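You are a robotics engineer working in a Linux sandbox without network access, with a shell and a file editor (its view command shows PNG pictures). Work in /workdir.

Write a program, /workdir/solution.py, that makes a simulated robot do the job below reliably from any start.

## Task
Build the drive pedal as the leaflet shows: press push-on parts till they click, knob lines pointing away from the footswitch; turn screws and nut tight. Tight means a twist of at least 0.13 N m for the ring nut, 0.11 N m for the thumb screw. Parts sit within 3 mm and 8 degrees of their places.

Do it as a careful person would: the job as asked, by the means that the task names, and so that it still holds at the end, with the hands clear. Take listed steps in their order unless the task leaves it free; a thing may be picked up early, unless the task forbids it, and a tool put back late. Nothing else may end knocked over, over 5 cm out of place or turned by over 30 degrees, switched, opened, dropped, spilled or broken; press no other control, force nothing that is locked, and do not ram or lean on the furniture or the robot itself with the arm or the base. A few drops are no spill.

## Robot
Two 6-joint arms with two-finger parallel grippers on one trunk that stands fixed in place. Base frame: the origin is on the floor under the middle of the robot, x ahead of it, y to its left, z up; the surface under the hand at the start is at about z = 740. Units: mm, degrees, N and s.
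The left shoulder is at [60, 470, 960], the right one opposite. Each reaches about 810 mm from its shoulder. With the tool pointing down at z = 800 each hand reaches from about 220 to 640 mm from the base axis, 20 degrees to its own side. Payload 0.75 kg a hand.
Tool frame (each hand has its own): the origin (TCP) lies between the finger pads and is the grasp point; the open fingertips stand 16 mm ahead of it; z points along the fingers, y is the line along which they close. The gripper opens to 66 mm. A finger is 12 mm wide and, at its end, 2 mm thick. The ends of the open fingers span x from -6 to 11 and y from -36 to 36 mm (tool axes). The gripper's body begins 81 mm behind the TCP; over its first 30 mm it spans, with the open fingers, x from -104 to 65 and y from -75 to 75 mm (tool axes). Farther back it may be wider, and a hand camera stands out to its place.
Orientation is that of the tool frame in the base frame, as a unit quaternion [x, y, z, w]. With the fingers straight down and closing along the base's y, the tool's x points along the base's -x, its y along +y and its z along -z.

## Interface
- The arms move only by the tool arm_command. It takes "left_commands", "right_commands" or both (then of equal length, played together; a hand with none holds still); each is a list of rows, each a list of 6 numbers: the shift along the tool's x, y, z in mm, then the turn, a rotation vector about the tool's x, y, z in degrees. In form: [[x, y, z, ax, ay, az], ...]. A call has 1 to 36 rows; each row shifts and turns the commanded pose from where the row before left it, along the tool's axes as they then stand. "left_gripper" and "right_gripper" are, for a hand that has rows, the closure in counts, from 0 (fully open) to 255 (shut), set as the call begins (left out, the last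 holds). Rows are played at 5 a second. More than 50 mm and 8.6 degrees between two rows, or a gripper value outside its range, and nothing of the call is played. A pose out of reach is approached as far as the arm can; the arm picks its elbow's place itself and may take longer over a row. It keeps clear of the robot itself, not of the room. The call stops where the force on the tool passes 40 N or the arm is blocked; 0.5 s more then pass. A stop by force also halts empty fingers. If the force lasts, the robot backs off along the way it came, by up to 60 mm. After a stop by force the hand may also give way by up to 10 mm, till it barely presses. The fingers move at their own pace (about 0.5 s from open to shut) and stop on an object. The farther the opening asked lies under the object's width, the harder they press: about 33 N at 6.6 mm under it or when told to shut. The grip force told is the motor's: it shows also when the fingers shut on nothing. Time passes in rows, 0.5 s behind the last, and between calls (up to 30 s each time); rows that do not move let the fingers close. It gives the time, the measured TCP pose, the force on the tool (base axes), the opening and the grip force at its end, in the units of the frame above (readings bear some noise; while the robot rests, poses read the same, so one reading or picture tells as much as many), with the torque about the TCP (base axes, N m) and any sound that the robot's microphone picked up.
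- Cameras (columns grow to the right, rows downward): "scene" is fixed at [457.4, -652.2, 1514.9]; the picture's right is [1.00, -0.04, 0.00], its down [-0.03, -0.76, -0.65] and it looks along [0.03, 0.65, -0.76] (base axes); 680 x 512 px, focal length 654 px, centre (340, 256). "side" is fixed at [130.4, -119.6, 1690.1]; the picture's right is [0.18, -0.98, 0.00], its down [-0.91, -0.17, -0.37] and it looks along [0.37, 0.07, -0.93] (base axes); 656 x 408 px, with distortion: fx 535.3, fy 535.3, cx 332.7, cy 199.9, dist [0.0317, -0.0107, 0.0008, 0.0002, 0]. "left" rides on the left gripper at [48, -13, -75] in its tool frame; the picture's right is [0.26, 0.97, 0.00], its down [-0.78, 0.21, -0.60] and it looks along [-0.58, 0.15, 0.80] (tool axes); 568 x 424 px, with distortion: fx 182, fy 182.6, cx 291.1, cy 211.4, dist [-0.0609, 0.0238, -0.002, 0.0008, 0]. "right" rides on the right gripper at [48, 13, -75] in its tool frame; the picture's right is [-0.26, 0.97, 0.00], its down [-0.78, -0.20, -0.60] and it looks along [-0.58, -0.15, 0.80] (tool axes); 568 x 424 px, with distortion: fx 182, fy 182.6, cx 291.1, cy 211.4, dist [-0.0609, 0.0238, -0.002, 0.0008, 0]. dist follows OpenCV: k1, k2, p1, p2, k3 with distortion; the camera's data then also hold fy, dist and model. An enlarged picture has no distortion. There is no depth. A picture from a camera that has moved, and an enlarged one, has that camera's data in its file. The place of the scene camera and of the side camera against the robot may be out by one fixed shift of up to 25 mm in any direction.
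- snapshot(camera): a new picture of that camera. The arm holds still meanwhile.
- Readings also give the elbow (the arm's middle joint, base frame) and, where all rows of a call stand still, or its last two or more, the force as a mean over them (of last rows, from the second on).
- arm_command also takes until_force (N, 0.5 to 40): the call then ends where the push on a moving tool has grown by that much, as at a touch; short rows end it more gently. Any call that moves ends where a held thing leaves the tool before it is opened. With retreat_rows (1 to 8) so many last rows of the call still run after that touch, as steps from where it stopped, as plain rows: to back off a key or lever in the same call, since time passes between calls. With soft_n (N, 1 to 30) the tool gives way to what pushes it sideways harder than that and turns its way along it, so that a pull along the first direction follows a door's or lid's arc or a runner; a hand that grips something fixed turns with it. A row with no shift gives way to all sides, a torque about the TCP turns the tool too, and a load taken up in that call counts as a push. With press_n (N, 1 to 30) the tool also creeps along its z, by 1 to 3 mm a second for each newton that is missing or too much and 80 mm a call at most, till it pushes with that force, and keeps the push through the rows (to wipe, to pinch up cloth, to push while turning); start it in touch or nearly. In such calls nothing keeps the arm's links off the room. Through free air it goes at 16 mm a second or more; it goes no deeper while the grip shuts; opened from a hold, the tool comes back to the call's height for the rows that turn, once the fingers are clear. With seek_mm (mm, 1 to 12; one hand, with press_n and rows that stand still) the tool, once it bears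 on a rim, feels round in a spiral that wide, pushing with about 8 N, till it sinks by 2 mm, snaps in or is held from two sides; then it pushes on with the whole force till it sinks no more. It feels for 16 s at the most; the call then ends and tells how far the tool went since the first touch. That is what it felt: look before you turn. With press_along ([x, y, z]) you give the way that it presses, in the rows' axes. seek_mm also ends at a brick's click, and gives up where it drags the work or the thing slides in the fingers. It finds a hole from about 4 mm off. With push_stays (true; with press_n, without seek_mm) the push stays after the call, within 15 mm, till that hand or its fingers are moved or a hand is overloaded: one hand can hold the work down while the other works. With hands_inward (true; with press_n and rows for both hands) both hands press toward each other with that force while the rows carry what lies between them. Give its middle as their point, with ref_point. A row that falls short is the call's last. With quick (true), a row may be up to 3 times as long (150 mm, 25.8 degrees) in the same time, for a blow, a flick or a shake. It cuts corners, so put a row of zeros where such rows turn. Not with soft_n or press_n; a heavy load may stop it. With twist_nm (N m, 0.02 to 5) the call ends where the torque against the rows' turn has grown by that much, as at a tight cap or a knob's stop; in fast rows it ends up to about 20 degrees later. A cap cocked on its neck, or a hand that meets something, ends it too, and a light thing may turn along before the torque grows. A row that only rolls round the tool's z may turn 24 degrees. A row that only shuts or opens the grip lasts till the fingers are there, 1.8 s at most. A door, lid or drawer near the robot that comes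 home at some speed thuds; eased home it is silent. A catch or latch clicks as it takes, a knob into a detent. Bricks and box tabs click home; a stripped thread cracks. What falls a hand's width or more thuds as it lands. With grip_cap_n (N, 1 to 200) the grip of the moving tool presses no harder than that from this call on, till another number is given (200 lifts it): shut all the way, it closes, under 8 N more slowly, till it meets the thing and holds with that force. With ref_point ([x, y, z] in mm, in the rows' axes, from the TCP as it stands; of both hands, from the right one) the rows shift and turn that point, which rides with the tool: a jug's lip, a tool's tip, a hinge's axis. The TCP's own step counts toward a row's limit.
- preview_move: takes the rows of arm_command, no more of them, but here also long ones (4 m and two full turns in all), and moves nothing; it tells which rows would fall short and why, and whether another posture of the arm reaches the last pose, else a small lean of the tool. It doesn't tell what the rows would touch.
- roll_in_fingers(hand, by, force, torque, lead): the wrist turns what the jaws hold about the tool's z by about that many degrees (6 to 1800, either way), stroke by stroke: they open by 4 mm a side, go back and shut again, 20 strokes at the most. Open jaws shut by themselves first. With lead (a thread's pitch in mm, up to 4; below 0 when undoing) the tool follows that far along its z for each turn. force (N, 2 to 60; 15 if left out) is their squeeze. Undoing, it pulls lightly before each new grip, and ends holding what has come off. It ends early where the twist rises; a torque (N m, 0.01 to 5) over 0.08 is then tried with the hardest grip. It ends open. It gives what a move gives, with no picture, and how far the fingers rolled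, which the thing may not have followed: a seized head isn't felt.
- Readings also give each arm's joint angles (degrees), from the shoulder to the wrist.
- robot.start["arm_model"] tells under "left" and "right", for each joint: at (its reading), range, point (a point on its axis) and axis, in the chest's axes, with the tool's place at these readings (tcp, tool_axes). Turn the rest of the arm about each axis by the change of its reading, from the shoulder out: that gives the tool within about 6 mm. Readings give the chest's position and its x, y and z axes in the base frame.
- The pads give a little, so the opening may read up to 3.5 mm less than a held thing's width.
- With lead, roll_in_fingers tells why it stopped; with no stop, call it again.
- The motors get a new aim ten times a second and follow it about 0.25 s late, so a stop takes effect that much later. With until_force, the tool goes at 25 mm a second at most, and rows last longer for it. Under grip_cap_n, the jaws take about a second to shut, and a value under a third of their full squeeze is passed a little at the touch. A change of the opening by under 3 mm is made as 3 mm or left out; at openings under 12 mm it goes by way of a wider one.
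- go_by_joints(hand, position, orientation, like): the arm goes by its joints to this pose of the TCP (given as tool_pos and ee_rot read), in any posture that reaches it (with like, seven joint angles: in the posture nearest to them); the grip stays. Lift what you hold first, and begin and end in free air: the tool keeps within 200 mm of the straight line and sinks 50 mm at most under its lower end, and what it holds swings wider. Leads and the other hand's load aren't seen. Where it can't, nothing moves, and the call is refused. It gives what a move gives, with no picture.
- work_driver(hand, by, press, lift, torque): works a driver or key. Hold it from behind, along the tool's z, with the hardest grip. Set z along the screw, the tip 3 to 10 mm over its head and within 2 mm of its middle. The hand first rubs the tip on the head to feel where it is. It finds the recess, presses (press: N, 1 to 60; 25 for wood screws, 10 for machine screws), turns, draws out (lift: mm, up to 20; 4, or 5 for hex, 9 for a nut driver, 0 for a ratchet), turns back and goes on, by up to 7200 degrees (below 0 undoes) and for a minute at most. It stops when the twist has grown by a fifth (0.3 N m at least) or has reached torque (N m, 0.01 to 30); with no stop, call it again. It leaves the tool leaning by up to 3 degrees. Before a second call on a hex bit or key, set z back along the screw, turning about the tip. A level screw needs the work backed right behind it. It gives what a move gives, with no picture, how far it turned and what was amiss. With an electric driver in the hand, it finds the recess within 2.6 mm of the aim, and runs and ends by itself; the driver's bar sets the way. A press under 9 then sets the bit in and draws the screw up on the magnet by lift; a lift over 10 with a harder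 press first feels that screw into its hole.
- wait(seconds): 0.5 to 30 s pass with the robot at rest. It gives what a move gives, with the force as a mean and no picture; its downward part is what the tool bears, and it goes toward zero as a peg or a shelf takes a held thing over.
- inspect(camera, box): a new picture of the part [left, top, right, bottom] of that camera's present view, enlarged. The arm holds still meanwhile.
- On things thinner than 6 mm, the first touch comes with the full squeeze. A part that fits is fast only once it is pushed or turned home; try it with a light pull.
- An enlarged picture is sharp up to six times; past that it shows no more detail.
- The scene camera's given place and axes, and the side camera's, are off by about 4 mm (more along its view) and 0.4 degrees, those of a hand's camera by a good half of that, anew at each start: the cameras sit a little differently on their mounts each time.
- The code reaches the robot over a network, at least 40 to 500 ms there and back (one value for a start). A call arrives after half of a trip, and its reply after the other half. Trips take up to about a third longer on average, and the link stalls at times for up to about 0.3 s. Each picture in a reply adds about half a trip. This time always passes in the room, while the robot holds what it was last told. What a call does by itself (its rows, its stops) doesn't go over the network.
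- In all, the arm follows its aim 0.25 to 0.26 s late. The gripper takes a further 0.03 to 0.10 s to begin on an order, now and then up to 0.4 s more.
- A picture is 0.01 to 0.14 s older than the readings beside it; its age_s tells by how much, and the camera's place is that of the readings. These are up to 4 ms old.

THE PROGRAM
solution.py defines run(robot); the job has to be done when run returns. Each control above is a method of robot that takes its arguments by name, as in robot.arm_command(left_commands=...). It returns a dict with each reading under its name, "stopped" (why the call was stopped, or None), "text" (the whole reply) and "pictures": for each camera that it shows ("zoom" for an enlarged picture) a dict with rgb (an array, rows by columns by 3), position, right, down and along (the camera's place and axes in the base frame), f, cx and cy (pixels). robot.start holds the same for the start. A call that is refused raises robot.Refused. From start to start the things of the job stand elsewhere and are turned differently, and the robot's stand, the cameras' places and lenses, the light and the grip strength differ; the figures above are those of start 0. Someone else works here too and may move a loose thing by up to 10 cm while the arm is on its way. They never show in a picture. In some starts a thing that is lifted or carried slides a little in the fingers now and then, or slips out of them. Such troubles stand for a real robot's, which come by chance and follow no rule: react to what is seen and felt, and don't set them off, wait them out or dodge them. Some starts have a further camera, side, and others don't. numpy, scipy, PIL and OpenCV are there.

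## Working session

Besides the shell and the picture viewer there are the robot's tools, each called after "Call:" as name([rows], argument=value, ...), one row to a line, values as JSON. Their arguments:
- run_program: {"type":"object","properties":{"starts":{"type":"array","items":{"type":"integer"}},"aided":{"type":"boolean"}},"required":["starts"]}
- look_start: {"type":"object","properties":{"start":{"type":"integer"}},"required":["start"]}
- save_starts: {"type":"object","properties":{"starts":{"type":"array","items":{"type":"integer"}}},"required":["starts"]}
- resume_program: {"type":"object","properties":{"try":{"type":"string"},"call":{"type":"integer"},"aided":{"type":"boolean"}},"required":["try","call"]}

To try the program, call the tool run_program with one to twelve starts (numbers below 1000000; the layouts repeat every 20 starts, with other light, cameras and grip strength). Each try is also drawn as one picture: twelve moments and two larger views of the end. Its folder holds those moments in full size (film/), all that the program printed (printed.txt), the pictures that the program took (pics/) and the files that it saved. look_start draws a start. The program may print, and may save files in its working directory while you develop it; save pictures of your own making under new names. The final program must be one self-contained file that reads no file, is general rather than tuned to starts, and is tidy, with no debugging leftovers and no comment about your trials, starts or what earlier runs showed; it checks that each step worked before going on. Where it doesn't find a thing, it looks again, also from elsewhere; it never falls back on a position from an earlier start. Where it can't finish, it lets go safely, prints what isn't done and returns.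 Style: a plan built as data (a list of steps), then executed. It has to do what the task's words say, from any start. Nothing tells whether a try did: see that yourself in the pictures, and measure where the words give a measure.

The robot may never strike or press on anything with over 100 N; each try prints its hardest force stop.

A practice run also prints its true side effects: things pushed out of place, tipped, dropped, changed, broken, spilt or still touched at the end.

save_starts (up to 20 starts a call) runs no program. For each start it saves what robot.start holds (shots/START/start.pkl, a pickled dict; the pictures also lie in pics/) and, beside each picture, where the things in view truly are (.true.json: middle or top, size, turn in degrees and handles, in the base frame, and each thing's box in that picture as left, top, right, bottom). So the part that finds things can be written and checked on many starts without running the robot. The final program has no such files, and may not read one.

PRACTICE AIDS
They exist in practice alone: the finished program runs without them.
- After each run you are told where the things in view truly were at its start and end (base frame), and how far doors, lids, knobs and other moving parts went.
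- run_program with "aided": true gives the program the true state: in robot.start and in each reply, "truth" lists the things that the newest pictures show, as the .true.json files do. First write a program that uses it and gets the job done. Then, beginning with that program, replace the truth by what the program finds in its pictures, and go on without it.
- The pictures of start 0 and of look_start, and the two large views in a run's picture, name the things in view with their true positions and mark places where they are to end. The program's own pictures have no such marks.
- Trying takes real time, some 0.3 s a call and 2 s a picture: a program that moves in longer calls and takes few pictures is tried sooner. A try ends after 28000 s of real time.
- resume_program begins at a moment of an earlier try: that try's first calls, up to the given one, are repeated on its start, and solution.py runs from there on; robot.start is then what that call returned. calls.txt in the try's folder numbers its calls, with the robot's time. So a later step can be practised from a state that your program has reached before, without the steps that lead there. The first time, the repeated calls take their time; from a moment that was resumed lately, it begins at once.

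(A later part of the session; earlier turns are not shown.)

```bash
cd /workdir && wc dev/*.py && ls tools && cat solution.py
```

```text
   274   1691  14062 dev/arm.py
    36     90   1861 dev/arm0.py
   233   1177   9831 dev/build.py
    88    573   5138 dev/devlog.py
    18     53    846 dev/dv.py
   236   1745  13930 dev/find.py
   111    375   2893 dev/geom.py
   302   2003  14749 dev/grasp.py
    49    134   2359 dev/kin.py
    21     64   1133 dev/lab.py
   133    872   6758 dev/mat.py
   143    813   5189 dev/models.py
   160    944   7037 dev/motion.py
    23    116   1167 dev/off.py
   277   1637  12812 dev/search.py
   164   1142   9006 dev/shape.py
   203   1310  11224 dev/vis.py
   144    752   6586 dev/world.py
  2615  15491 126581 total
__pycache__
bench.py
bundle.py
close.py
cols.py
fing.py
fing2.py
fing3.py
fric.py
geofit.py
handfit.py
kinfit.py
l.sh
leaf.py
m2.py
miss.py
mkset.py
montage.py
ortho.py
partfit.py
plot.py
prep.py
prof.py
replay.py
sheet.py
surv.py
tri.py
truths.py
import sys, os; sys.path.insert(0,'/workdir/dev')
import build as M, devlog
from build import *
def tr(name):
    return [{k:v for k,v in t.items() if k not in('box','size','name')} for t in devlog.STATE.get('truth',[]) if name in t.get('name','')]
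def run(robot):
    devlog.STATE.update(limit=900, patience=3)
    st=os.getcwd().split('_')[-1]
    w=devlog.load(f'/workdir/runs/037_{st}/s8.state', devlog.Counted(robot), vars(M))
    seat=Seat('screw','plate',(90,0,9.5),(7.9,),'thread')
    arm=carry_out(w,insert,seat); part=occupant(w,seat)
    confirm(part,arm); say(tr('screw'))
    grip,spins=plan_strokes(arm,part); say('plan',grip.pose[:3,2],grip.pose[:3,0],spins)
    hands=lambda rise=0: np.array([shifted(seat_pose(w,seat)@frame(rotation=rz(s))@grip.pose,rise*EZ) for s in spins])
    travel(arm,hands(HOVER)[0],21); observe(w,look_at(arm,part),part)
    reach_for(arm,hands()[0],21)
    hard=0
    for k in range(45):
        swing(arm,hands(),0,3)
        r=devlog.STATE['moved']
        say('stroke',k,'twist',float(arm.twist),'lag6',float(arm.aim[5]-arm.q[5]),'gap',arm.gap,difference(arm.pose,hands()[-1]),r['right_moment'],devlog.force(arm))
        hard+=arm.twist>0.12
        swing(arm,hands()[::-1],21)
        if k%3==0 or hard:
            observe(w,look_at(arm,part),part); say('  seen',np.array(misfit(part,seat)),difference(arm.pose,hands()[0]),float(arm.twist),tr('screw'))
        if hard>5: break
    let_go(arm,21)
```

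```bash
cd /workdir && cat dev/build.py
```

```text
from mat import *  # DEV


# ---------------------------------------------------------------- fitting the parts

Seat = collections.namedtuple('Seat', 'name base place entries fixing')
PROBES = [np.zeros(3)] * 2 + [0.6 * along(angle) for angle in (0, 120, 240)] + [1.1 * along(angle) for angle in (60, 180, 300)]


def occupant(world, seat):
    return next((part for part in world.parts if part.known and part.seat == seat), None)


def base_of(world, seat):
    return world.plate if seat.base == 'plate' else parts_of(world, seat.base)[0]


def seat_pose(world, seat):
    return base_of(world, seat).pose @ frame(seat.place)


def misfit(part, seat):
    """By how much a part is beside its seat and over it, and by how many degrees it is turned from it."""
    local = inverse(seat_pose(part.world, seat)) @ part.pose
    spins = part.kind.round and part.name not in KEYED_GRIPS
    return norm(local[:2, 3]), local[2, 3], angle_between(local[:3, 2], EZ) if spins else norm(turn_vector(local[:3, :3]))


def line_up(arm, base, place, rise):
    """Brings the held part to rest so far over its place on the base, as seen from close by."""
    foot = apply(arm.held.local, (0, 0, min(arm.held.shape.low[2], 0)))
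    for within in (0.45, 0.55, 0.7):
        arm.go(holding_at(arm, base.pose @ place, rise), 5, within=within, pivot=foot)
        check_hold(arm)
        say('lined up', difference(arm.held.pose, shifted(base.pose @ place, rise * EZ)))  # DEV
        if norm((apply(arm.pose, foot) - apply(holding_at(arm, base.pose @ place, rise), foot)) * (1, 1, 0.4)) < within + 0.1:
            return


def shaken(arm):
    """Allows for what a push may have shifted."""
    arm.hand.loosen([0.3, 0.08])
    arm.world.mat.loosen([0.8, 0.8, 0, 0, 0, 0.2])
    arm.world.plate.loosen([0.4, 0.4, 0, 0, 0, 0.2])


def enter(arm, base, place, entry):
    """Gets the held part past a rim at that height over its place, feeling around for the way in if it lands on the rim."""
    for probe in PROBES:
        line_up(arm, base, shifted(place, probe), entry + 1.5)
        goal = holding_at(arm, base.pose @ shifted(place, probe))
        for force, step in ((0, 3), (2, 1.5)):
            height = arm.press(goal, force, step)
            say('enter', entry, height, difference(arm.pose, goal), devlog.force(arm))  # DEV
        if height < entry - 1.3 or arm.world.clicked:
            return
        arm.relax()
        arm.go(shifted(arm.pose, 2 * EZ), 3)
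        shaken(arm)
    raise Trouble(f'the {arm.held.name} does not go in')


def sink(arm, goal, force=3):
    """Lowers the hand till it is at the goal or gets no further; gives the height that is left."""
    height = arm.pose[2, 3] - goal[2, 3]
    while True:
        last, height = height, arm.press(goal, force, 4)
        say('sink', force, height, difference(arm.pose, goal), devlog.force(arm))  # DEV
        if height < 0.5 or last - height < 1:
            return height


def push_home(arm, goal):
    """Pushes ever harder, till a click has been heard."""
    with contextlib.suppress(Trouble):
        for force in range(4, 31, 3):
            if arm.world.clicked or arm.force > 33 or arm.pose[2, 3] - goal[2, 3] < -2.5:
                return
            arm.press(shifted(goal, -EZ), force, 2)
            say('push', force, difference(arm.pose, goal), devlog.force(arm))  # DEV


def insert(world, seat):
    """Fetches a part, and leaves it in its seat."""
    loose = [part for part in world.parts if part.name == seat.name and not part.seat]
    part, move = fetch(max(loose, key=lambda part: 3 * part.known + part.pose[2, 2]), seat_pose(world, seat))
    arm, base = move.arm, base_of(world, seat)
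    place = frame(seat.place, rz(heading((inverse(base.pose) @ move.end)[:3, 0])))
    travel(arm, holding_at(arm, base.pose @ place, seat.entries[0] + 13))
    check_hold(arm)
    world.clicked = False
    for entry in seat.entries:
        enter(arm, base, place, entry)
    goal = holding_at(arm, base.pose @ place)
    try:
        sink(arm, goal)
        if seat.fixing == 'click':
            push_home(arm, goal)
    finally:
        arm.relax()
        arm.held = None
        part.put(base, part.pose, [1, 2])
        part.seat, part.fast = seat, seat.fixing is None or seat.fixing == 'click' and world.clicked
        say('down', misfit(part, seat))  # DEV
        let_go(arm, move.grip.width + 2 * move.last_play)
        shaken(arm)
    return arm


def press_top(part):
    """Presses on a part with shut fingers till it clicks."""
    world, top = part.world, part.shape.high[2]
    options = all_round(grips(top * EZ, 'y', 0, (0, 10, 20), (0,)), 30)
    stations = [Station(arm, part, [part.pose], options=options) for arm in world.arms]
    move = cheapest(map(plan_move, stations, stations))
    if move is NO_MOVE:
        raise Trouble(f'the {part.name} cannot be pressed')
    arm = move.arm
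    make_room(arm)
    travel(arm, shifted(part.pose @ move.grip.pose, HOVER * EZ), 0)
    observe(world, look_at(arm, part), part)
    world.clicked = False
    arm.go(shifted(part.pose @ move.grip.pose, 2 * EZ), 7, within=0.9)
    push_home(arm, shifted(part.pose @ move.grip.pose, -misfit(part, part.seat)[1] * EZ))
    part.fast = world.clicked
    arm.relax()
    let_go(arm, 30)
    shaken(arm)


def plan_strokes(arm, part):
    """The grip, and the spins of the seat from first to last, with which the fingers can turn a part the farthest."""
    seat, spins, best = seat_pose(part.world, part.seat), np.arange(0, 360, 5), (-np.inf, None, None)
    station = Station(arm, part, [seat @ frame(rotation=rz(-spin)) for spin in spins], options=TURNING_GRIPS[part.name])
    for grip, costs in zip(station.options, station.costs):
        free = [np.isfinite(cost) and hand_clearance(arm, pose @ grip.pose, grip.width + 4, [part], False, 2) > 0.8
                for pose, cost in zip(station.poses, costs)]
        for first in range(len(spins)):
            run = [k % len(spins) for k in itertools.takewhile(lambda k: free[k % len(spins)], range(first, first + 31))]
            if len(run) > 3:
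                best = max(best, (len(run) - costs[run].max(), grip, -spins[first] - 5.0 * np.arange(len(run))), key=lambda plan: plan[0])
    if best[1] is None:
        raise Trouble(f'there is no room to turn the {part.name}')
    return best[1:]


def swing(arm, hands, opening, force=0.0):
    """Sets the fingers, and then takes the hand through these poses."""
    aims = arm.aims_along(arm.postures(hands), -force * EZ)[0]
    arm.play([arm.aim] * 3 + aims, opening)


def confirm(part, arm=None):
    """Makes sure by sight that a part is in its seat; if not, it counts as loose again."""
    world, seat, fast = part.world, part.seat, part.fast

    def placed(height):
        beside, over, turned = misfit(part, seat)
        say('confirm', part.name, beside, over, turned, part.fast)  # DEV
        return beside < 1.8 and -2.5 < over < height and turned < (5 if fast else 15)

    height = 2 if fast else seat.entries[-1]
    if arm and observe(world, look_at(arm, part), part) and placed(height):
        return
    if not (locate(world, part) and placed(height)):
        part.seat, part.fast = None, False
        raise Trouble(f'the {part.name} is not in its place')
    part.put(base_of(world, seat), part.pose, [0.3, 1])
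    part.seat, part.fast = seat, fast


def fit_part(world, seat):
    arm = None if occupant(world, seat) else insert(world, seat)
    part = occupant(world, seat)
    confirm(part, arm)
    if not part.fast:
        {'click': press_top}[seat.fixing](part)
        if not part.fast:
            raise Trouble(f'the {part.name} is not home')
        confirm(part)


SEATS = [Seat('battery', 'plate', (-63, 0, 7), (13, 4.5), None),
         Seat('board', 'plate', (15, 0, 13), (8,), None),
         *[Seat('transistor', 'board', (-1, y, 7), (4.6,), 'click') for y in (0, 18, -18)],
         Seat('lamp', 'board', (-26, 0, 7), (4.6,), 'click'),
         Seat('yellow capacitor', 'board', (-26, -18, 7), (4.6,), 'click'),
         Seat('blue capacitor', 'board', (-26, 18, 7), (4.6,), 'click'),
         Seat('shell', 'plate', (0, 0, 7), (23, 15), None)]


# ---------------------------------------------------------------- carrying out the plan

def put_aside(arm):
    """Leaves the held part at a free place, or else where it was taken from."""
    part, move = arm.held, arm.move
    options = [move.grip._replace(pose=inverse(part.local))]
    rests = [(twin, cost) for pose, cost in (*stopovers(part), (move.start, 5)) for twin in twins(part.kind, pose)]
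    station = Station(arm, part, *zip(*rests), options=options)
    found = plan_move(station, station)
    move = move._replace(end=move.start) if found is NO_MOVE else found
    travel(arm, holding_at(arm, move.end, HOVER))
    arm.go(holding_at(arm, move.end, 1.5), 5)
    let_go(arm, move.grip.width + 2 * move.last_play)


def recover(world):
    """Frees the hands after a step went wrong, and makes sure of the mat."""
    for arm in world.arms:
        if arm.held and arm.gap < arm.move.grip.width / 2:
            arm.held.lay(shifted(arm.held.pose, (MAT_TOP + 5 - arm.held.middle[2]) * EZ))
            arm.held.known, arm.held = False, None
        elif arm.held:
            put_aside(arm)
        if arm.astray:
            arm.regain()
        retire(arm)
        arm.grip(FULL_OPENING)
    if world.mat.misses >= 2:
        measure_mat(world)


def carry_out(world, action, *details):
    for attempt in range(6):
        try:
            if attempt:
                recover(world)
            return action(world, *details)
        except (Trouble, world.arms[0].robot.Refused) as trouble:
            say('TROUBLE', trouble)  # DEV
            devlog.trouble()  # DEV
            if attempt == 5:
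                raise
```

```bash
cd /workdir && cat dev/arm.py dev/world.py dev/motion.py
```

```text
from world import *  # DEV


# ---------------------------------------------------------------- the arms

SHOULDERS = {'left': np.array([60.0, 470, 960]), 'right': np.array([60.0, -470, 960])}
UPPER_ARM, FOREARM, WRIST_TO_TOOL = np.array([59.55, 0, 300]), 300.0, 199.7
TIP = frame((3.4, 0, 15))
LOWEST, HIGHEST = np.array([-165, -95, 24, -165, 16, -166.0]), np.array([165, 66, 165, 165, 120, 166.0])
SAG = np.array([0, 0.0029, 0.0015, 0.0027, 0.0027, 0])
STICKING = np.array([0.12, 0.45, 0.28, 0.08, 0.08, 0.08])
STIFFNESS = np.array([43, 265, 227, 78, 37, 10.4]) * 1000 * DEG
PACE = np.array([1.6, 1.6, 1.4, 0.9, 1, 0.7])
SLACK = np.array([0.2, 0.05])
FULL_OPENING = 66.0


class Trouble(Exception):
    """A step did not go as it should."""


def chain(shoulder, q):
    """A point and the axis of each joint, and the pose of the fingertips."""
    upper = rz(q[0]) @ ry(q[1])
    fore = upper @ ry(q[2] - 90)
    twisted = fore @ rx(q[3])
    tool = twisted @ ry(q[4]) @ rx(q[5]) @ ry(90)
    elbow = shoulder + upper @ UPPER_ARM
    wrist = elbow + FOREARM * fore[:, 0]
    points = np.array([shoulder, shoulder, elbow, wrist, wrist, wrist])
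    axes = np.array([EZ, upper[:, 1], upper[:, 1], fore[:, 0], twisted[:, 1], tool[:, 2]])
    return points, axes, frame(wrist + WRIST_TO_TOOL * tool[:, 2], tool) @ TIP


def jacobian(points, axes, pivot):
    return np.vstack([np.cross(axes, pivot - points).T * DEG, axes.T])


def postures(shoulder, poses):
    """The joint angles for fingertip poses; not a number where they are too far."""
    tools = np.asarray(poses) @ inverse(TIP)
    wrist = tools[..., :3, 3] - WRIST_TO_TOOL * tools[..., :3, 2] - shoulder
    waist, out, up = np.arctan2(wrist[..., 1], wrist[..., 0]), np.hypot(wrist[..., 0], wrist[..., 1]), wrist[..., 2]
    span, upper, crook = np.hypot(out, up), norm(UPPER_ARM), math.atan2(UPPER_ARM[0], UPPER_ARM[2])
    with np.errstate(invalid='ignore'):
        lift = np.arctan2(out, up) - np.arccos((upper ** 2 + span ** 2 - FOREARM ** 2) / (2 * upper * span)) - crook
        elbow = np.pi - np.arccos((upper ** 2 + FOREARM ** 2 - span ** 2) / (2 * upper * FOREARM)) + crook
    pitch = lift + elbow - np.pi / 2
    ahead = np.stack([np.cos(waist) * np.cos(pitch), np.sin(waist) * np.cos(pitch), -np.sin(pitch)], -1)
    aside = np.stack([-np.sin(waist), np.cos(waist), 0 * waist], -1)
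    w = np.stack([ahead, aside, np.cross(ahead, aside)], -2) @ tools[..., :3, :3] @ ry(-90)
    return np.stack([waist, lift, elbow, np.arctan2(w[..., 1, 0], -w[..., 2, 0]), np.arccos(w[..., 0, 0].clip(-1, 1)),
                     np.arctan2(w[..., 0, 1], w[..., 0, 2])], -1) / DEG


def leeway(q):
    """How many degrees these postures keep from the nearest limit."""
    return np.nan_to_num(np.minimum(q - LOWEST, HIGHEST - q).min(-1), nan=-90)


def between(start, end, share):
    return nudged(start, difference(end, start) * share)


def eased(length, stride):
    """The shares of a way for rows that start and end gently."""
    count = int(math.ceil(1.4 * length / stride + 0.01))
    even = np.arange(1, count + 1) / count
    return even - 0.7 * np.sin(2 * np.pi * even) / (2 * np.pi)


class Joints(Body):
    """The fingertips' pose by the motors' readings; its six numbers are the joints' zero errors."""

    def __init__(self, world, side):
        super().__init__(world, side + ' arm', None, np.eye(4), [1.5])
        self.shoulder, self.reading, self.zero = SHOULDERS[side], np.zeros(6), np.zeros(6)

    def slopes(self, pivot):
        slopes = np.zeros((6, len(self.world.cover)))
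        slopes[:, self.index] = jacobian(self.points, self.axes, pivot)
        return slopes

    def correct(self, step):
        self.zero = self.zero + step
        self.points, self.axes, self.local = chain(self.shoulder, self.reading + self.zero)


class Arm:
    """One arm with its gripper and camera. Its joints are soft and stick, so it steers them by their readings."""

    def __init__(self, robot, world, side):
        self.robot, self.world, self.side, self.shoulder = robot, world, side, SHOULDERS[side]
        self.signs = np.array([1, 1, 1, 1, 1, 1] if side == 'right' else [-1, 1, 1, -1, 1, -1])
        self.joints = Joints(world, side)
        self.hand = Body(world, side + ' hand', self.joints, np.eye(4), SLACK, palm_shape())
        self.fingers = [Body(world, side + ' finger', self.hand, np.eye(4), [0], finger_shape(k)) for k in (-1, 1)]
        self.gap, self.aim, self.trim, self.held = -1.0, None, np.zeros((3, 6)), None
        self.astray, self.pressing, self.move = True, False, None
        self.read(robot.start)
        self.lens = robot.start['pictures'][side]
        self.camera = Body(world, side + ' camera', self.hand, inverse(self.hand.pose) @ camera_pose(self.lens), [2.5, 0.25])

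    @property
    def q(self):
        return self.joints.reading

    @property
    def pose(self):
        return self.hand.pose

    def read(self, reply):
        """Takes the joint angles from a reply, sharpened by the tool's pose in it."""
        q = np.delete(reply[self.side + '_joint angles'], 2) * self.signs
        told = frame(reply[self.side + '_tool_pos'], Rotation.from_quat(reply[self.side + '_ee_rot']).as_matrix()) @ TIP
        points, axes, pose = chain(self.shoulder, q)
        slopes = jacobian(points, axes, pose[:3, 3])
        q = q + np.linalg.solve(slopes.T @ slopes + 2.5 * np.eye(6), slopes.T @ difference(told, pose))
        self.world.fade(self.hand, math.exp(-norm(q - self.q) / 40), SLACK)
        self.joints.reading, self.force = q, norm(reply[self.side + '_wrist_force'])
        self.twist = np.dot(reply[self.side + '_moment'], pose[:3, 2])
        self.joints.correct(np.zeros(6))
        if abs(reply[self.side + '_finger_gap'] - self.gap) > 0.25:
            self.gap = reply[self.side + '_finger_gap']
            for finger, k in zip(self.fingers, (-1, 1)):
                finger.attach(self.hand, frame((0, k * self.gap / 2, 0)), [0.03, 0.15, 0.03, 0.05, 0.05, 0.05])

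    def postures(self, poses):
        """The readings at which the fingertips truly have these poses."""
        return postures(self.shoulder, np.asarray(poses) @ inverse(self.hand.local)) - self.joints.zero

    def pose_at(self, q):
        return chain(self.shoulder, q + self.joints.zero)[2] @ self.hand.local

    def aim_for(self, q, ways=np.zeros(6, int), force=np.zeros(3)):
        """The aim that brings the joints to q from these sides, against their weight, friction and a force."""
        points, axes, pose = chain(self.shoulder, q)
        weight = np.cross(points[5] + 95 * axes[5] - points, -EZ)
        load = (axes * np.cross(pose[:3, 3] - points, force)).sum(1) / STIFFNESS - SAG * (axes * weight).sum(1)
        friction = STICKING + [0, 0.55 * abs(load[1]), 0, 0, 0, 0]
        return q + load + friction * ways + self.trim[ways, np.arange(6)]

    def aims_along(self, path, force=np.zeros(3)):
        """The aims that lead through the postures and then leave the joints free of strain."""
        steps = np.diff([self.q, *path], axis=0)
        ways = np.where(np.abs(steps) > 0.002, np.sign(steps), 0).astype(int)
        aims = [self.aim_for(q, way, force) for q, way in zip([self.q, *path], [ways[0], *ways])]
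        return aims + [aims[-1]] * 2, ways[-1]

    def rows(self, aims):
        """The rows of arm_command that lead through the aims."""
        rows, last = [], chain(self.shoulder, self.aim)[2] @ inverse(TIP)
        for aim in aims:
            start, end = last, chain(self.shoulder, aim)[2] @ inverse(TIP)
            step = difference(end, start)
            count = int(max(norm(step[:3]) / 49, norm(step[3:]) / 8.4)) + 1
            for k in range(1, count + 1):
                pose = between(start, end, k / count)
                row, last = inverse(last) @ pose, pose
                rows.append([float(value) for value in (*row[:3, 3], *turn_vector(row[:3, :3]))])
        self.aim, self.pressing = aims[-1], False
        return rows

    def play(self, aims, opening=None, **options):
        play({self: aims}, {self: opening}, **options)

    def anchor(self, q):
        """Goes by the joints to a posture, after which the aim is known again."""
        aim = self.aim_for(q)
        tool = chain(self.shoulder, aim)[2] @ inverse(TIP)
        self.world.hear(self.robot.go_by_joints(
            hand=self.side, position=tool[:3, 3].tolist(), orientation=Rotation.from_matrix(tool[:3, :3]).as_quat().tolist(),
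            like=np.insert(aim * self.signs, 2, 0).tolist()))
        self.aim, self.astray = aim, False

    def regain(self):
        """After a stop, lifts the hand clear and makes its aim known again."""
        self.play(self.aims_along(self.straight(shifted(self.pose, 35 * EZ), 8))[0])
        self.anchor(self.q)

    def follow(self, path, opening=None, learn=True):
        aims, ways = self.aims_along(path)
        self.play(aims + [self.aim_for(path[-1])], opening)
        if np.abs(path[-1] - self.q).max() > 4:
            self.astray = True
            say('lag', path[-1], self.q, path[0], len(path))  # DEV
            raise Trouble('the arm did not get to its place')
        if learn:
            miss = np.clip(path[-1] - self.q, -0.4, 0.4) * np.abs(ways)
            self.trim[ways, np.arange(6)] += 0.5 * miss
            self.trim[0] = (self.trim[1] + self.trim[-1]) / 2

    def straight(self, goal, stride=15.0, start=None):
        """The postures along the straight way of the fingertips."""
        start = self.pose if start is None else start
        step = difference(goal, start)
        path = self.postures([between(start, goal, share) for share in eased(max(norm(step[:3]), 3 * norm(step[3:])), stride)])
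        if not leeway(path).min() > -6:
            raise Trouble('the way is out of reach')
        return list(path)

    def settle(self, goal, within=0.3, pivot=None, tries=4):
        """Corrects with as few joints as will do, till the pivot (or the fingertips) is within so many mm."""
        for _ in range(tries):
            error = difference(goal, self.pose)
            point = self.pose[:3, 3] if pivot is None else apply(self.pose, pivot)
            error[:3] += np.cross(error[3:] * DEG, point - self.pose[:3, 3])
            scale = np.array([1, 1, 0.6, 0.25, 0.25, 0.25])
            print('   settle', error.round(2)) if self.world.verbose > 1 else None  # DEV
            if norm(error * scale) < within:
                return True
            slopes = jacobian(self.joints.points, self.joints.axes, point) * scale[:, None]
            best = (np.inf, None)
            for used in itertools.product((0, 1), repeat=6):
                part = slopes * used
                step = np.linalg.solve(part.T @ part + 1e-3 * np.eye(6), part.T @ (error * scale))
                cost = norm(error * scale - part @ step) ** 2 + np.dot(used, [0.06, 0.1, 0.06, 0.01, 0.01, 0.005])
                best = min(best, (cost, tuple(step)))
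            self.follow([self.q + best[1]])
        return False

    def go(self, goal, stride=15.0, within=None, opening=None, pivot=None):
        self.follow(self.straight(goal, stride), opening)
        if within:
            self.settle(goal, within, pivot)

    def press(self, goal, force, step):
        """Sinks by a step towards the goal and leans on what is in the way; gives the height that is left."""
        target = shifted(goal, max(self.pose[2, 3] - goal[2, 3] - step, 0) * EZ)
        before, end = self.postures([shifted(target, EZ), target])
        ways = np.where(np.abs(end - before) > 0.01, np.sign(end - before), 0).astype(int)
        first, last = self.aim if self.pressing else self.aim_for(self.q, ways), self.aim_for(end, ways, -force * EZ)
        self.play(list(np.linspace(first, last, int(np.abs((last - first) * PACE).max() / 0.5) + 3)) + [last] * 2)
        self.pressing = True
        return self.pose[2, 3] - goal[2, 3]

    def relax(self):
        """Takes the strain off the joints where they are."""
        end = self.aim_for(self.q)
        self.play(list(np.linspace(self.aim, end, int(np.abs((end - self.aim) * PACE).max() / 2) + 3)[1:]))

    def grip(self, opening, **options):
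        """Sets the fingers and gives the gap that they come to."""
        self.play([self.aim] * 3, opening, **options)
        return self.gap

    def look(self, point, radius):
        """An enlarged picture of the surroundings of a point."""
        lens, local = self.lens, apply(inverse(self.camera.pose), point)
        matrix = np.array([[lens['f'], 0, lens['cx']], [0, lens.get('fy', lens['f']), lens['cy']], [0, 0, 1]])
        middle = cv2.projectPoints(local[None], np.zeros(3), np.zeros(3), matrix, np.array(lens.get('dist', np.zeros(5))))[0]
        size = np.array(lens['rgb'].shape[1::-1])
        half = size / 2 * np.clip(2 * radius * lens['f'] / max(local[2], 20) / size[1], 1 / 6, 0.9)
        middle = np.clip(middle.ravel(), half + 1, size - half - 1)
        reply = self.robot.inspect(camera=self.side, box=np.r_[middle - half, middle + half].tolist())
        view = View(reply['pictures']['zoom'], self.camera)
        return view


def play(aims, openings={}, **options):
    """Plays aims on one arm or both together."""
    rows = {arm: arm.rows(aims[arm]) for arm in aims}
    count, any_arm = max(map(len, rows.values())), next(iter(aims))
    for first in range(0, count, 36):
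        orders = dict(options)
        for arm in rows:
            orders[arm.side + '_commands'] = (rows[arm] + [[0.0] * 6] * (count - len(rows[arm])))[first:first + 36]
            if openings.get(arm) is not None:
                orders[arm.side + '_gripper'] = int(np.clip(round(255 * (1 - openings[arm] / FULL_OPENING)), 0, 255))
        reply = any_arm.world.hear(any_arm.robot.arm_command(**orders))
        if reply['stopped'] or 'out of reach' in reply['text']:
            for arm in rows:
                arm.aim, arm.astray = arm.aim_for(arm.q), True
            raise Trouble(f"the arm was stopped ({reply['stopped'] or 'out of reach'})")
from vis import *  # DEV
from devlog import note, say  # DEV


# ---------------------------------------------------------------- what is known of the poses

MATCH = 0.45


class Body:
    """A frame that rides on its parent. Its place there is six numbers of the world's estimate."""

    def __init__(self, world, name, parent, local, doubt, shape=None):
        self.world, self.name, self.shape = world, name, shape
        self.index = slice(len(world.cover), len(world.cover) + 6)
        world.cover = np.pad(world.cover, (0, 6))
        world.bodies.append(self)
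        self.known, self.misses = True, 0
        self.attach(parent, local, doubt)

    def attach(self, parent, local, doubt):
        """Sets the place anew, with standard errors along and about the parent's axes."""
        self.parent, self.local = parent, np.array(local, float)
        self.world.cover[self.index] = self.world.cover[:, self.index] = 0
        self.loosen(doubt)

    def put(self, parent, pose, doubt):
        self.attach(parent, pose if parent is None else inverse(parent.pose) @ pose, doubt)

    def loosen(self, doubt):
        self.world.cover[self.index, self.index] += np.diag(np.square(np.repeat(doubt, 6 // len(doubt))))

    @property
    def pose(self):
        return self.local if self.parent is None else self.parent.pose @ self.local

    @property
    def middle(self):
        return apply(self.pose, self.shape.middle)

    def slopes(self, pivot):
        """The body's shift at the pivot and its turn, for each number of the estimate."""
        if self.parent is None:
            slopes, axes = np.zeros((6, len(self.world.cover))), np.eye(3)
        else:
            slopes, axes = self.parent.slopes(pivot), self.parent.pose[:3, :3]
        swing = np.cross(axes.T, pivot - self.pose[:3, 3]).T * DEG
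        slopes[:, self.index] = np.block([[axes, swing], [np.zeros((3, 3)), axes]])
        return slopes

    def correct(self, step):
        self.local = nudged(self.local, step)


def blur_floor(outline, ray):
    """The covariance below which one picture cannot tell the pose of a thing with this outline."""
    size = math.sqrt((outline ** 2).sum(1).mean())
    return block_diag(0.08 ** 2 * np.eye(3) + np.outer(ray, ray) * (0.12 / size) ** 2, (0.03 + 4 / size) ** 2 * np.eye(3))


class World:
    """All poses, the arms' errors and the cameras' mounts, as one Gaussian estimate."""

    def __init__(self):
        self.cover, self.bodies, self.arms, self.parts = np.zeros((0, 0)), [], [], []
        self.clicked = False
        self.room = Body(self, 'room', None, np.eye(4), [0], room_shape())
        self.verbose, self.views, self.last = 1, [], ''  # DEV

    def hear(self, reply):
        self.clicked |= any(sound in reply.get('heard', '') for sound in ('snap', 'click'))
        for arm in self.arms:
            arm.read(reply)
        return reply

    def fade(self, body, keep, doubt):
        """Lets a small error that changes with the posture become partly unknown again."""
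        body.local = nudged(np.eye(4), keep * difference(body.local, np.eye(4)))
        self.cover[body.index] *= keep
        self.cover[:, body.index] *= keep
        body.loosen(doubt * math.sqrt(1 - keep * keep))

    def solids(self, *but):
        return [body for body in self.bodies if body.shape is not None and body.known and body not in but]

    def standing(self, *but):
        """The solids other than the hands and what they hold."""
        return self.solids(*but, *[body for arm in self.arms for body in (arm.hand, *arm.fingers, arm.held)])

    def veils(self, view, *but):
        """What may hide an edge in this view; the fingers with a margin, but not the camera's own mount."""
        return [(body.shape, inverse(body.pose), 0.6 if body.shape.hulls else -0.15) for body in self.solids(self.room, *but)
                if body.shape.clearance(apply(inverse(body.pose), view.eye[None]), 12.0) >= 12]

    def doubt(self, body, other, pivot):
        """The covariance of one body's shift and turn against another."""
        slopes = body.slopes(pivot) - other.slopes(pivot)
        return slopes @ self.cover @ slopes.T

    def learn(self, slopes, cover, step, learnt):
        """Takes in that the motion with these slopes and this covariance was found to be the step."""
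        gain = self.cover @ slopes.T
        change = gain @ np.linalg.solve(cover, step)
        self.cover = self.cover - gain @ learnt @ np.linalg.solve(np.eye(len(step)) + cover @ learnt, gain.T)
        self.cover = (self.cover + self.cover.T) / 2
        for body in self.bodies:
            body.correct(change[body.index])
        for arm in self.arms:
            arm.joints.loosen([0.04 * norm(change[arm.joints.index])])

    def sighted(self, view, bodies):
        """For those of the bodies that the view shows: what a fit needs, their slopes and their least doubt."""
        found = {}
        for body in bodies:
            veils = self.veils(view, body)
            points = view.outline(body.shape, body.pose, veils)[0]
            if len(points) >= 20:
                pivot = points.mean(0)
                found[body] = ((body.shape, body.pose, pivot, veils), body.slopes(pivot) - view.camera.slopes(pivot),
                               blur_floor(points - pivot, pivot - view.eye), len(points))
        return found

    def trial(self, view, sighted):
        """Fits the bodies together: how well each matched, and what would be learnt."""
        items, slopes, floors, _ = zip(*sighted.values())
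        rows = np.vstack(slopes)
        cover = rows @ self.cover @ rows.T + block_diag(*floors)
        step, learnt, matched = fit_outlines(view, items, cover)
        surprise = step @ np.linalg.solve(cover, step)
        self.last = ' '.join(f'{b.name}:{m:.2f}/{norm(s[:3]):.1f}' for b, m, s in zip(sighted, matched, step.reshape(-1, 6))) + f' chi {surprise:.0f}'  # DEV
        return matched * (0.5 if surprise > 40 + 12 * len(items) else 1), (rows, cover, step, learnt)

    def fit(self, view, bodies):
        """Corrects the estimate by the bodies' edges in the view; tells for those in sight how well they matched."""
        sighted, shares = self.sighted(view, bodies), {}
        while sighted:
            matched, lesson = self.trial(view, sighted)
            shares.update(zip(sighted, matched))
            if matched.min() >= MATCH:
                self.learn(*lesson)
                view.pose = view.camera.pose
                break
            del sighted[list(sighted)[matched.argmin()]]
        return shares
from arm import *  # DEV


# ---------------------------------------------------------------- moving among the things

CRUISE = 840.0
SIGHT = unit((-0.17, 0, 1))
STANCES = np.array([rz(way) @ ry(180 - lean) @ rz(roll + way) for lean in (0, 15, 30, 45, 60)
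                    for way in range(0, 360, 30 if lean else 360) for roll in range(0, 360, 30)])


@functools.cache
def finger_skin():
    points = []
    for depth in np.r_[np.arange(0, 24, 1.5), np.arange(24, 97, 4)]:
        corners = finger_corners(min(depth, 68), 1) + 0.02 * depth * np.array([(-1, 0, 0), (1, 0, 0), (1, 1, 0), (-1, 1, 0)])
        corners[:, 2] = -depth
        for a, b in zip(corners, np.roll(corners, 1, 0)):
            points += list(np.linspace(a, b, int(norm(b - a) / (1.5 + depth / 15)) + 1, endpoint=False))
    return np.array(points)


@functools.cache
def skin_of(shape, spacing, grow=0.0):
    return shape.skin(spacing, grow)


def hand_skin(arm, gap, loaded=True):
    """Points on the fingers, the palm and what the hand holds, in the hand's frame."""
    finger = finger_skin() + EY * gap / 2
    points = [finger, finger * (1, -1, 1), skin_of(arm.hand.shape, 11, 4)]
    if loaded and arm.held:
        points.append(apply(arm.held.local, skin_of(arm.held.shape, 3)))
    return np.vstack(points)


def clearance(world, points, but=(), limit=8.0):
    """How far these points keep from all that is known to stand about."""
    low, high = points.min(0), points.max(0)
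    bodies = world.standing(*but)
    middles = np.array([body.middle for body in bodies])
    for body, gap in zip(bodies, np.linalg.norm(np.maximum(np.maximum(low - middles, middles - high), 0), axis=1)):
        if gap < body.shape.reach + limit and limit > -1:
            limit = body.shape.clearance(apply(inverse(body.pose), points), limit)
    return limit


def hidden_share(arm, hand, point, size, but):
    """How much of the surroundings of a point the things hide from the camera of a hand at this pose."""
    marks = point + size * np.array([(0, 0, 0), (1, 0, 0), (-1, 0, 0), (0, 1, 0), (0, -1, 0)])
    eye, hidden = apply(hand, arm.camera.local[:3, 3]), np.zeros(len(marks), bool)
    for body in arm.world.standing(arm.world.room, *but):
        if norm(body.middle - point) < body.shape.reach + norm(eye - point):
            back = inverse(body.pose)
            hidden |= body.shape.hides(apply(back, marks), apply(back, eye))
    return hidden.mean()


def hand_clearance(arm, pose, gap, but=(), loaded=True, limit=8.0):
    return clearance(arm.world, apply(pose, hand_skin(arm, gap, loaded)), but, limit)


def sweep(start, end):
    return [start + (end - start) * share for share in eased(np.abs((end - start) * PACE).max(), 8.0)]


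def hoisted(arm, q, skin, inward=0.0):
    """The posture with the hand raised as far as it must be to pass over the things."""
    pose = arm.pose_at(q)
    lack = max(CRUISE - apply(pose, skin)[:, 2].min(), 0)
    for back in np.arange(inward, inward + 60, 3) if lack or inward else ():
        raised = arm.postures(shifted(pose, lack * EZ + back * unit((arm.shoulder - pose[:3, 3]) * (1, 1, 0))))
        if raised[2] > LOWEST[2] - 6:
            return np.clip(q + wrap(raised - q), LOWEST - 4, HIGHEST + 4)
    return q


def ways_to(arm, goal, gap):
    """Ways to the goal as three legs of postures: direct, then over the things, then also nearer to the shoulder."""
    end, skin = arm.postures(goal), hand_skin(arm, gap)
    yield [], sweep(arm.q, end), []
    for inward in (0, 50, 110):
        with contextlib.suppress(Trouble):
            up, over = hoisted(arm, arm.q, skin), hoisted(arm, end, skin)
            stops = [up, hoisted(arm, up, skin, inward), hoisted(arm, over, skin, inward), over]
            across = [hoisted(arm, q, skin) for a, b in zip(stops, stops[1:]) for q in sweep(a, b)]
            yield arm.straight(arm.pose_at(up), 25), across, arm.straight(goal, 18, arm.pose_at(over))


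def travel(arm, goal, opening=None, within=None):
    """Takes the hand to the goal by the first way that is free."""
    if not leeway(arm.postures(goal)) > -4:
        raise Trouble('a place is out of reach')
    if arm.astray:
        arm.regain()
    gap, best = max(arm.gap, opening or 0), (-np.inf, None)
    for up, across, down in ways_to(arm, goal, gap):
        stops = np.array([*([arm.q] + up)[-1:], *across])
        probes = np.vstack([stops[-1], *np.linspace(stops[:-1], stops[1:], 3, endpoint=False)])
        room = min(hand_clearance(arm, arm.pose_at(q), gap, limit=12) for q in probes)
        if room > best[0] + 1:
            best = room, up + across + down
        if room >= 11:
            break
    if best[0] < 1:
        raise Trouble('there is no free way')
    arm.follow(best[1] or [arm.q], opening)
    if within:
        arm.settle(goal, within)


def rest_pose(arm):
    return frame(arm.shoulder * (1, 0.93, 0) + (270, 0, 900), ry(180))


def retire(arm):
    if norm(arm.pose[:3, 3] - rest_pose(arm)[:3, 3]) > 25:
        travel(arm, rest_pose(arm))


def effort(arm, q):
    """How unwelcome postures are: far from the present one, near a limit or near full stretch."""
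    return (np.abs((q - arm.q) * PACE).max(-1) / 100 + np.maximum(10 - leeway(q), 0) / 5
            + np.maximum(45 - q[..., 2], 0) / 15)


def viewpoint(arm, point, distance, way=-EZ, unlike=(), but=(), size=6.0):
    """A hand pose whose camera sees the point freely, about along the given way and not along the unlike ones."""
    rays, choices = STANCES @ SIGHT, []
    for stretch in (1, 1.25, 1.6):
        poses = np.tile(np.eye(4), (len(STANCES), 1, 1))
        poses[:, :3, :3] = STANCES
        poses[:, :3, 3] = point - stretch * distance * rays - STANCES @ arm.camera.local[:3, 3]
        q = arm.postures(poses)
        cost = effort(arm, q) + np.arccos((rays @ unit(way)).clip(-1, 1)) / DEG / 15 + 5 * (stretch - 1)
        for other in unlike:
            cost += np.maximum(35 - np.arccos((rays @ unit(other)).clip(-1, 1)) / DEG, 0) / 4
        choices += [(cost[k], poses[k]) for k in np.flatnonzero((leeway(q) > 2) & (poses[:, 2, 3] > MAT_TOP + 38))]
    best = (np.inf, None)
    for cost, pose in sorted(choices, key=lambda choice: choice[0])[:150]:
        if cost < best[0] and hand_clearance(arm, pose, arm.gap, limit=17) >= 16:
            best = min(best, (cost + 6 * hidden_share(arm, pose, point, size, but), pose), key=lambda choice: choice[0])
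    return best


def behold(arms, point, distance, radius, **wishes):
    """Brings the handiest camera to the point and takes a picture."""
    choices = [(*viewpoint(arm, point, distance, **wishes), arm) for arm in arms]
    _, pose, arm = min(choices, key=lambda choice: choice[0] + (norm(choice[2].pose[:3, 3] - rest_pose(choice[2])[:3, 3]) < 25))
    if pose is None:
        raise Trouble('a place cannot be looked at')
    make_room(arm)
    travel(arm, pose)
    return arm.look(point, radius)


def make_room(arm):
    for other in arm.world.arms:
        if other is not arm:
            retire(other)
```

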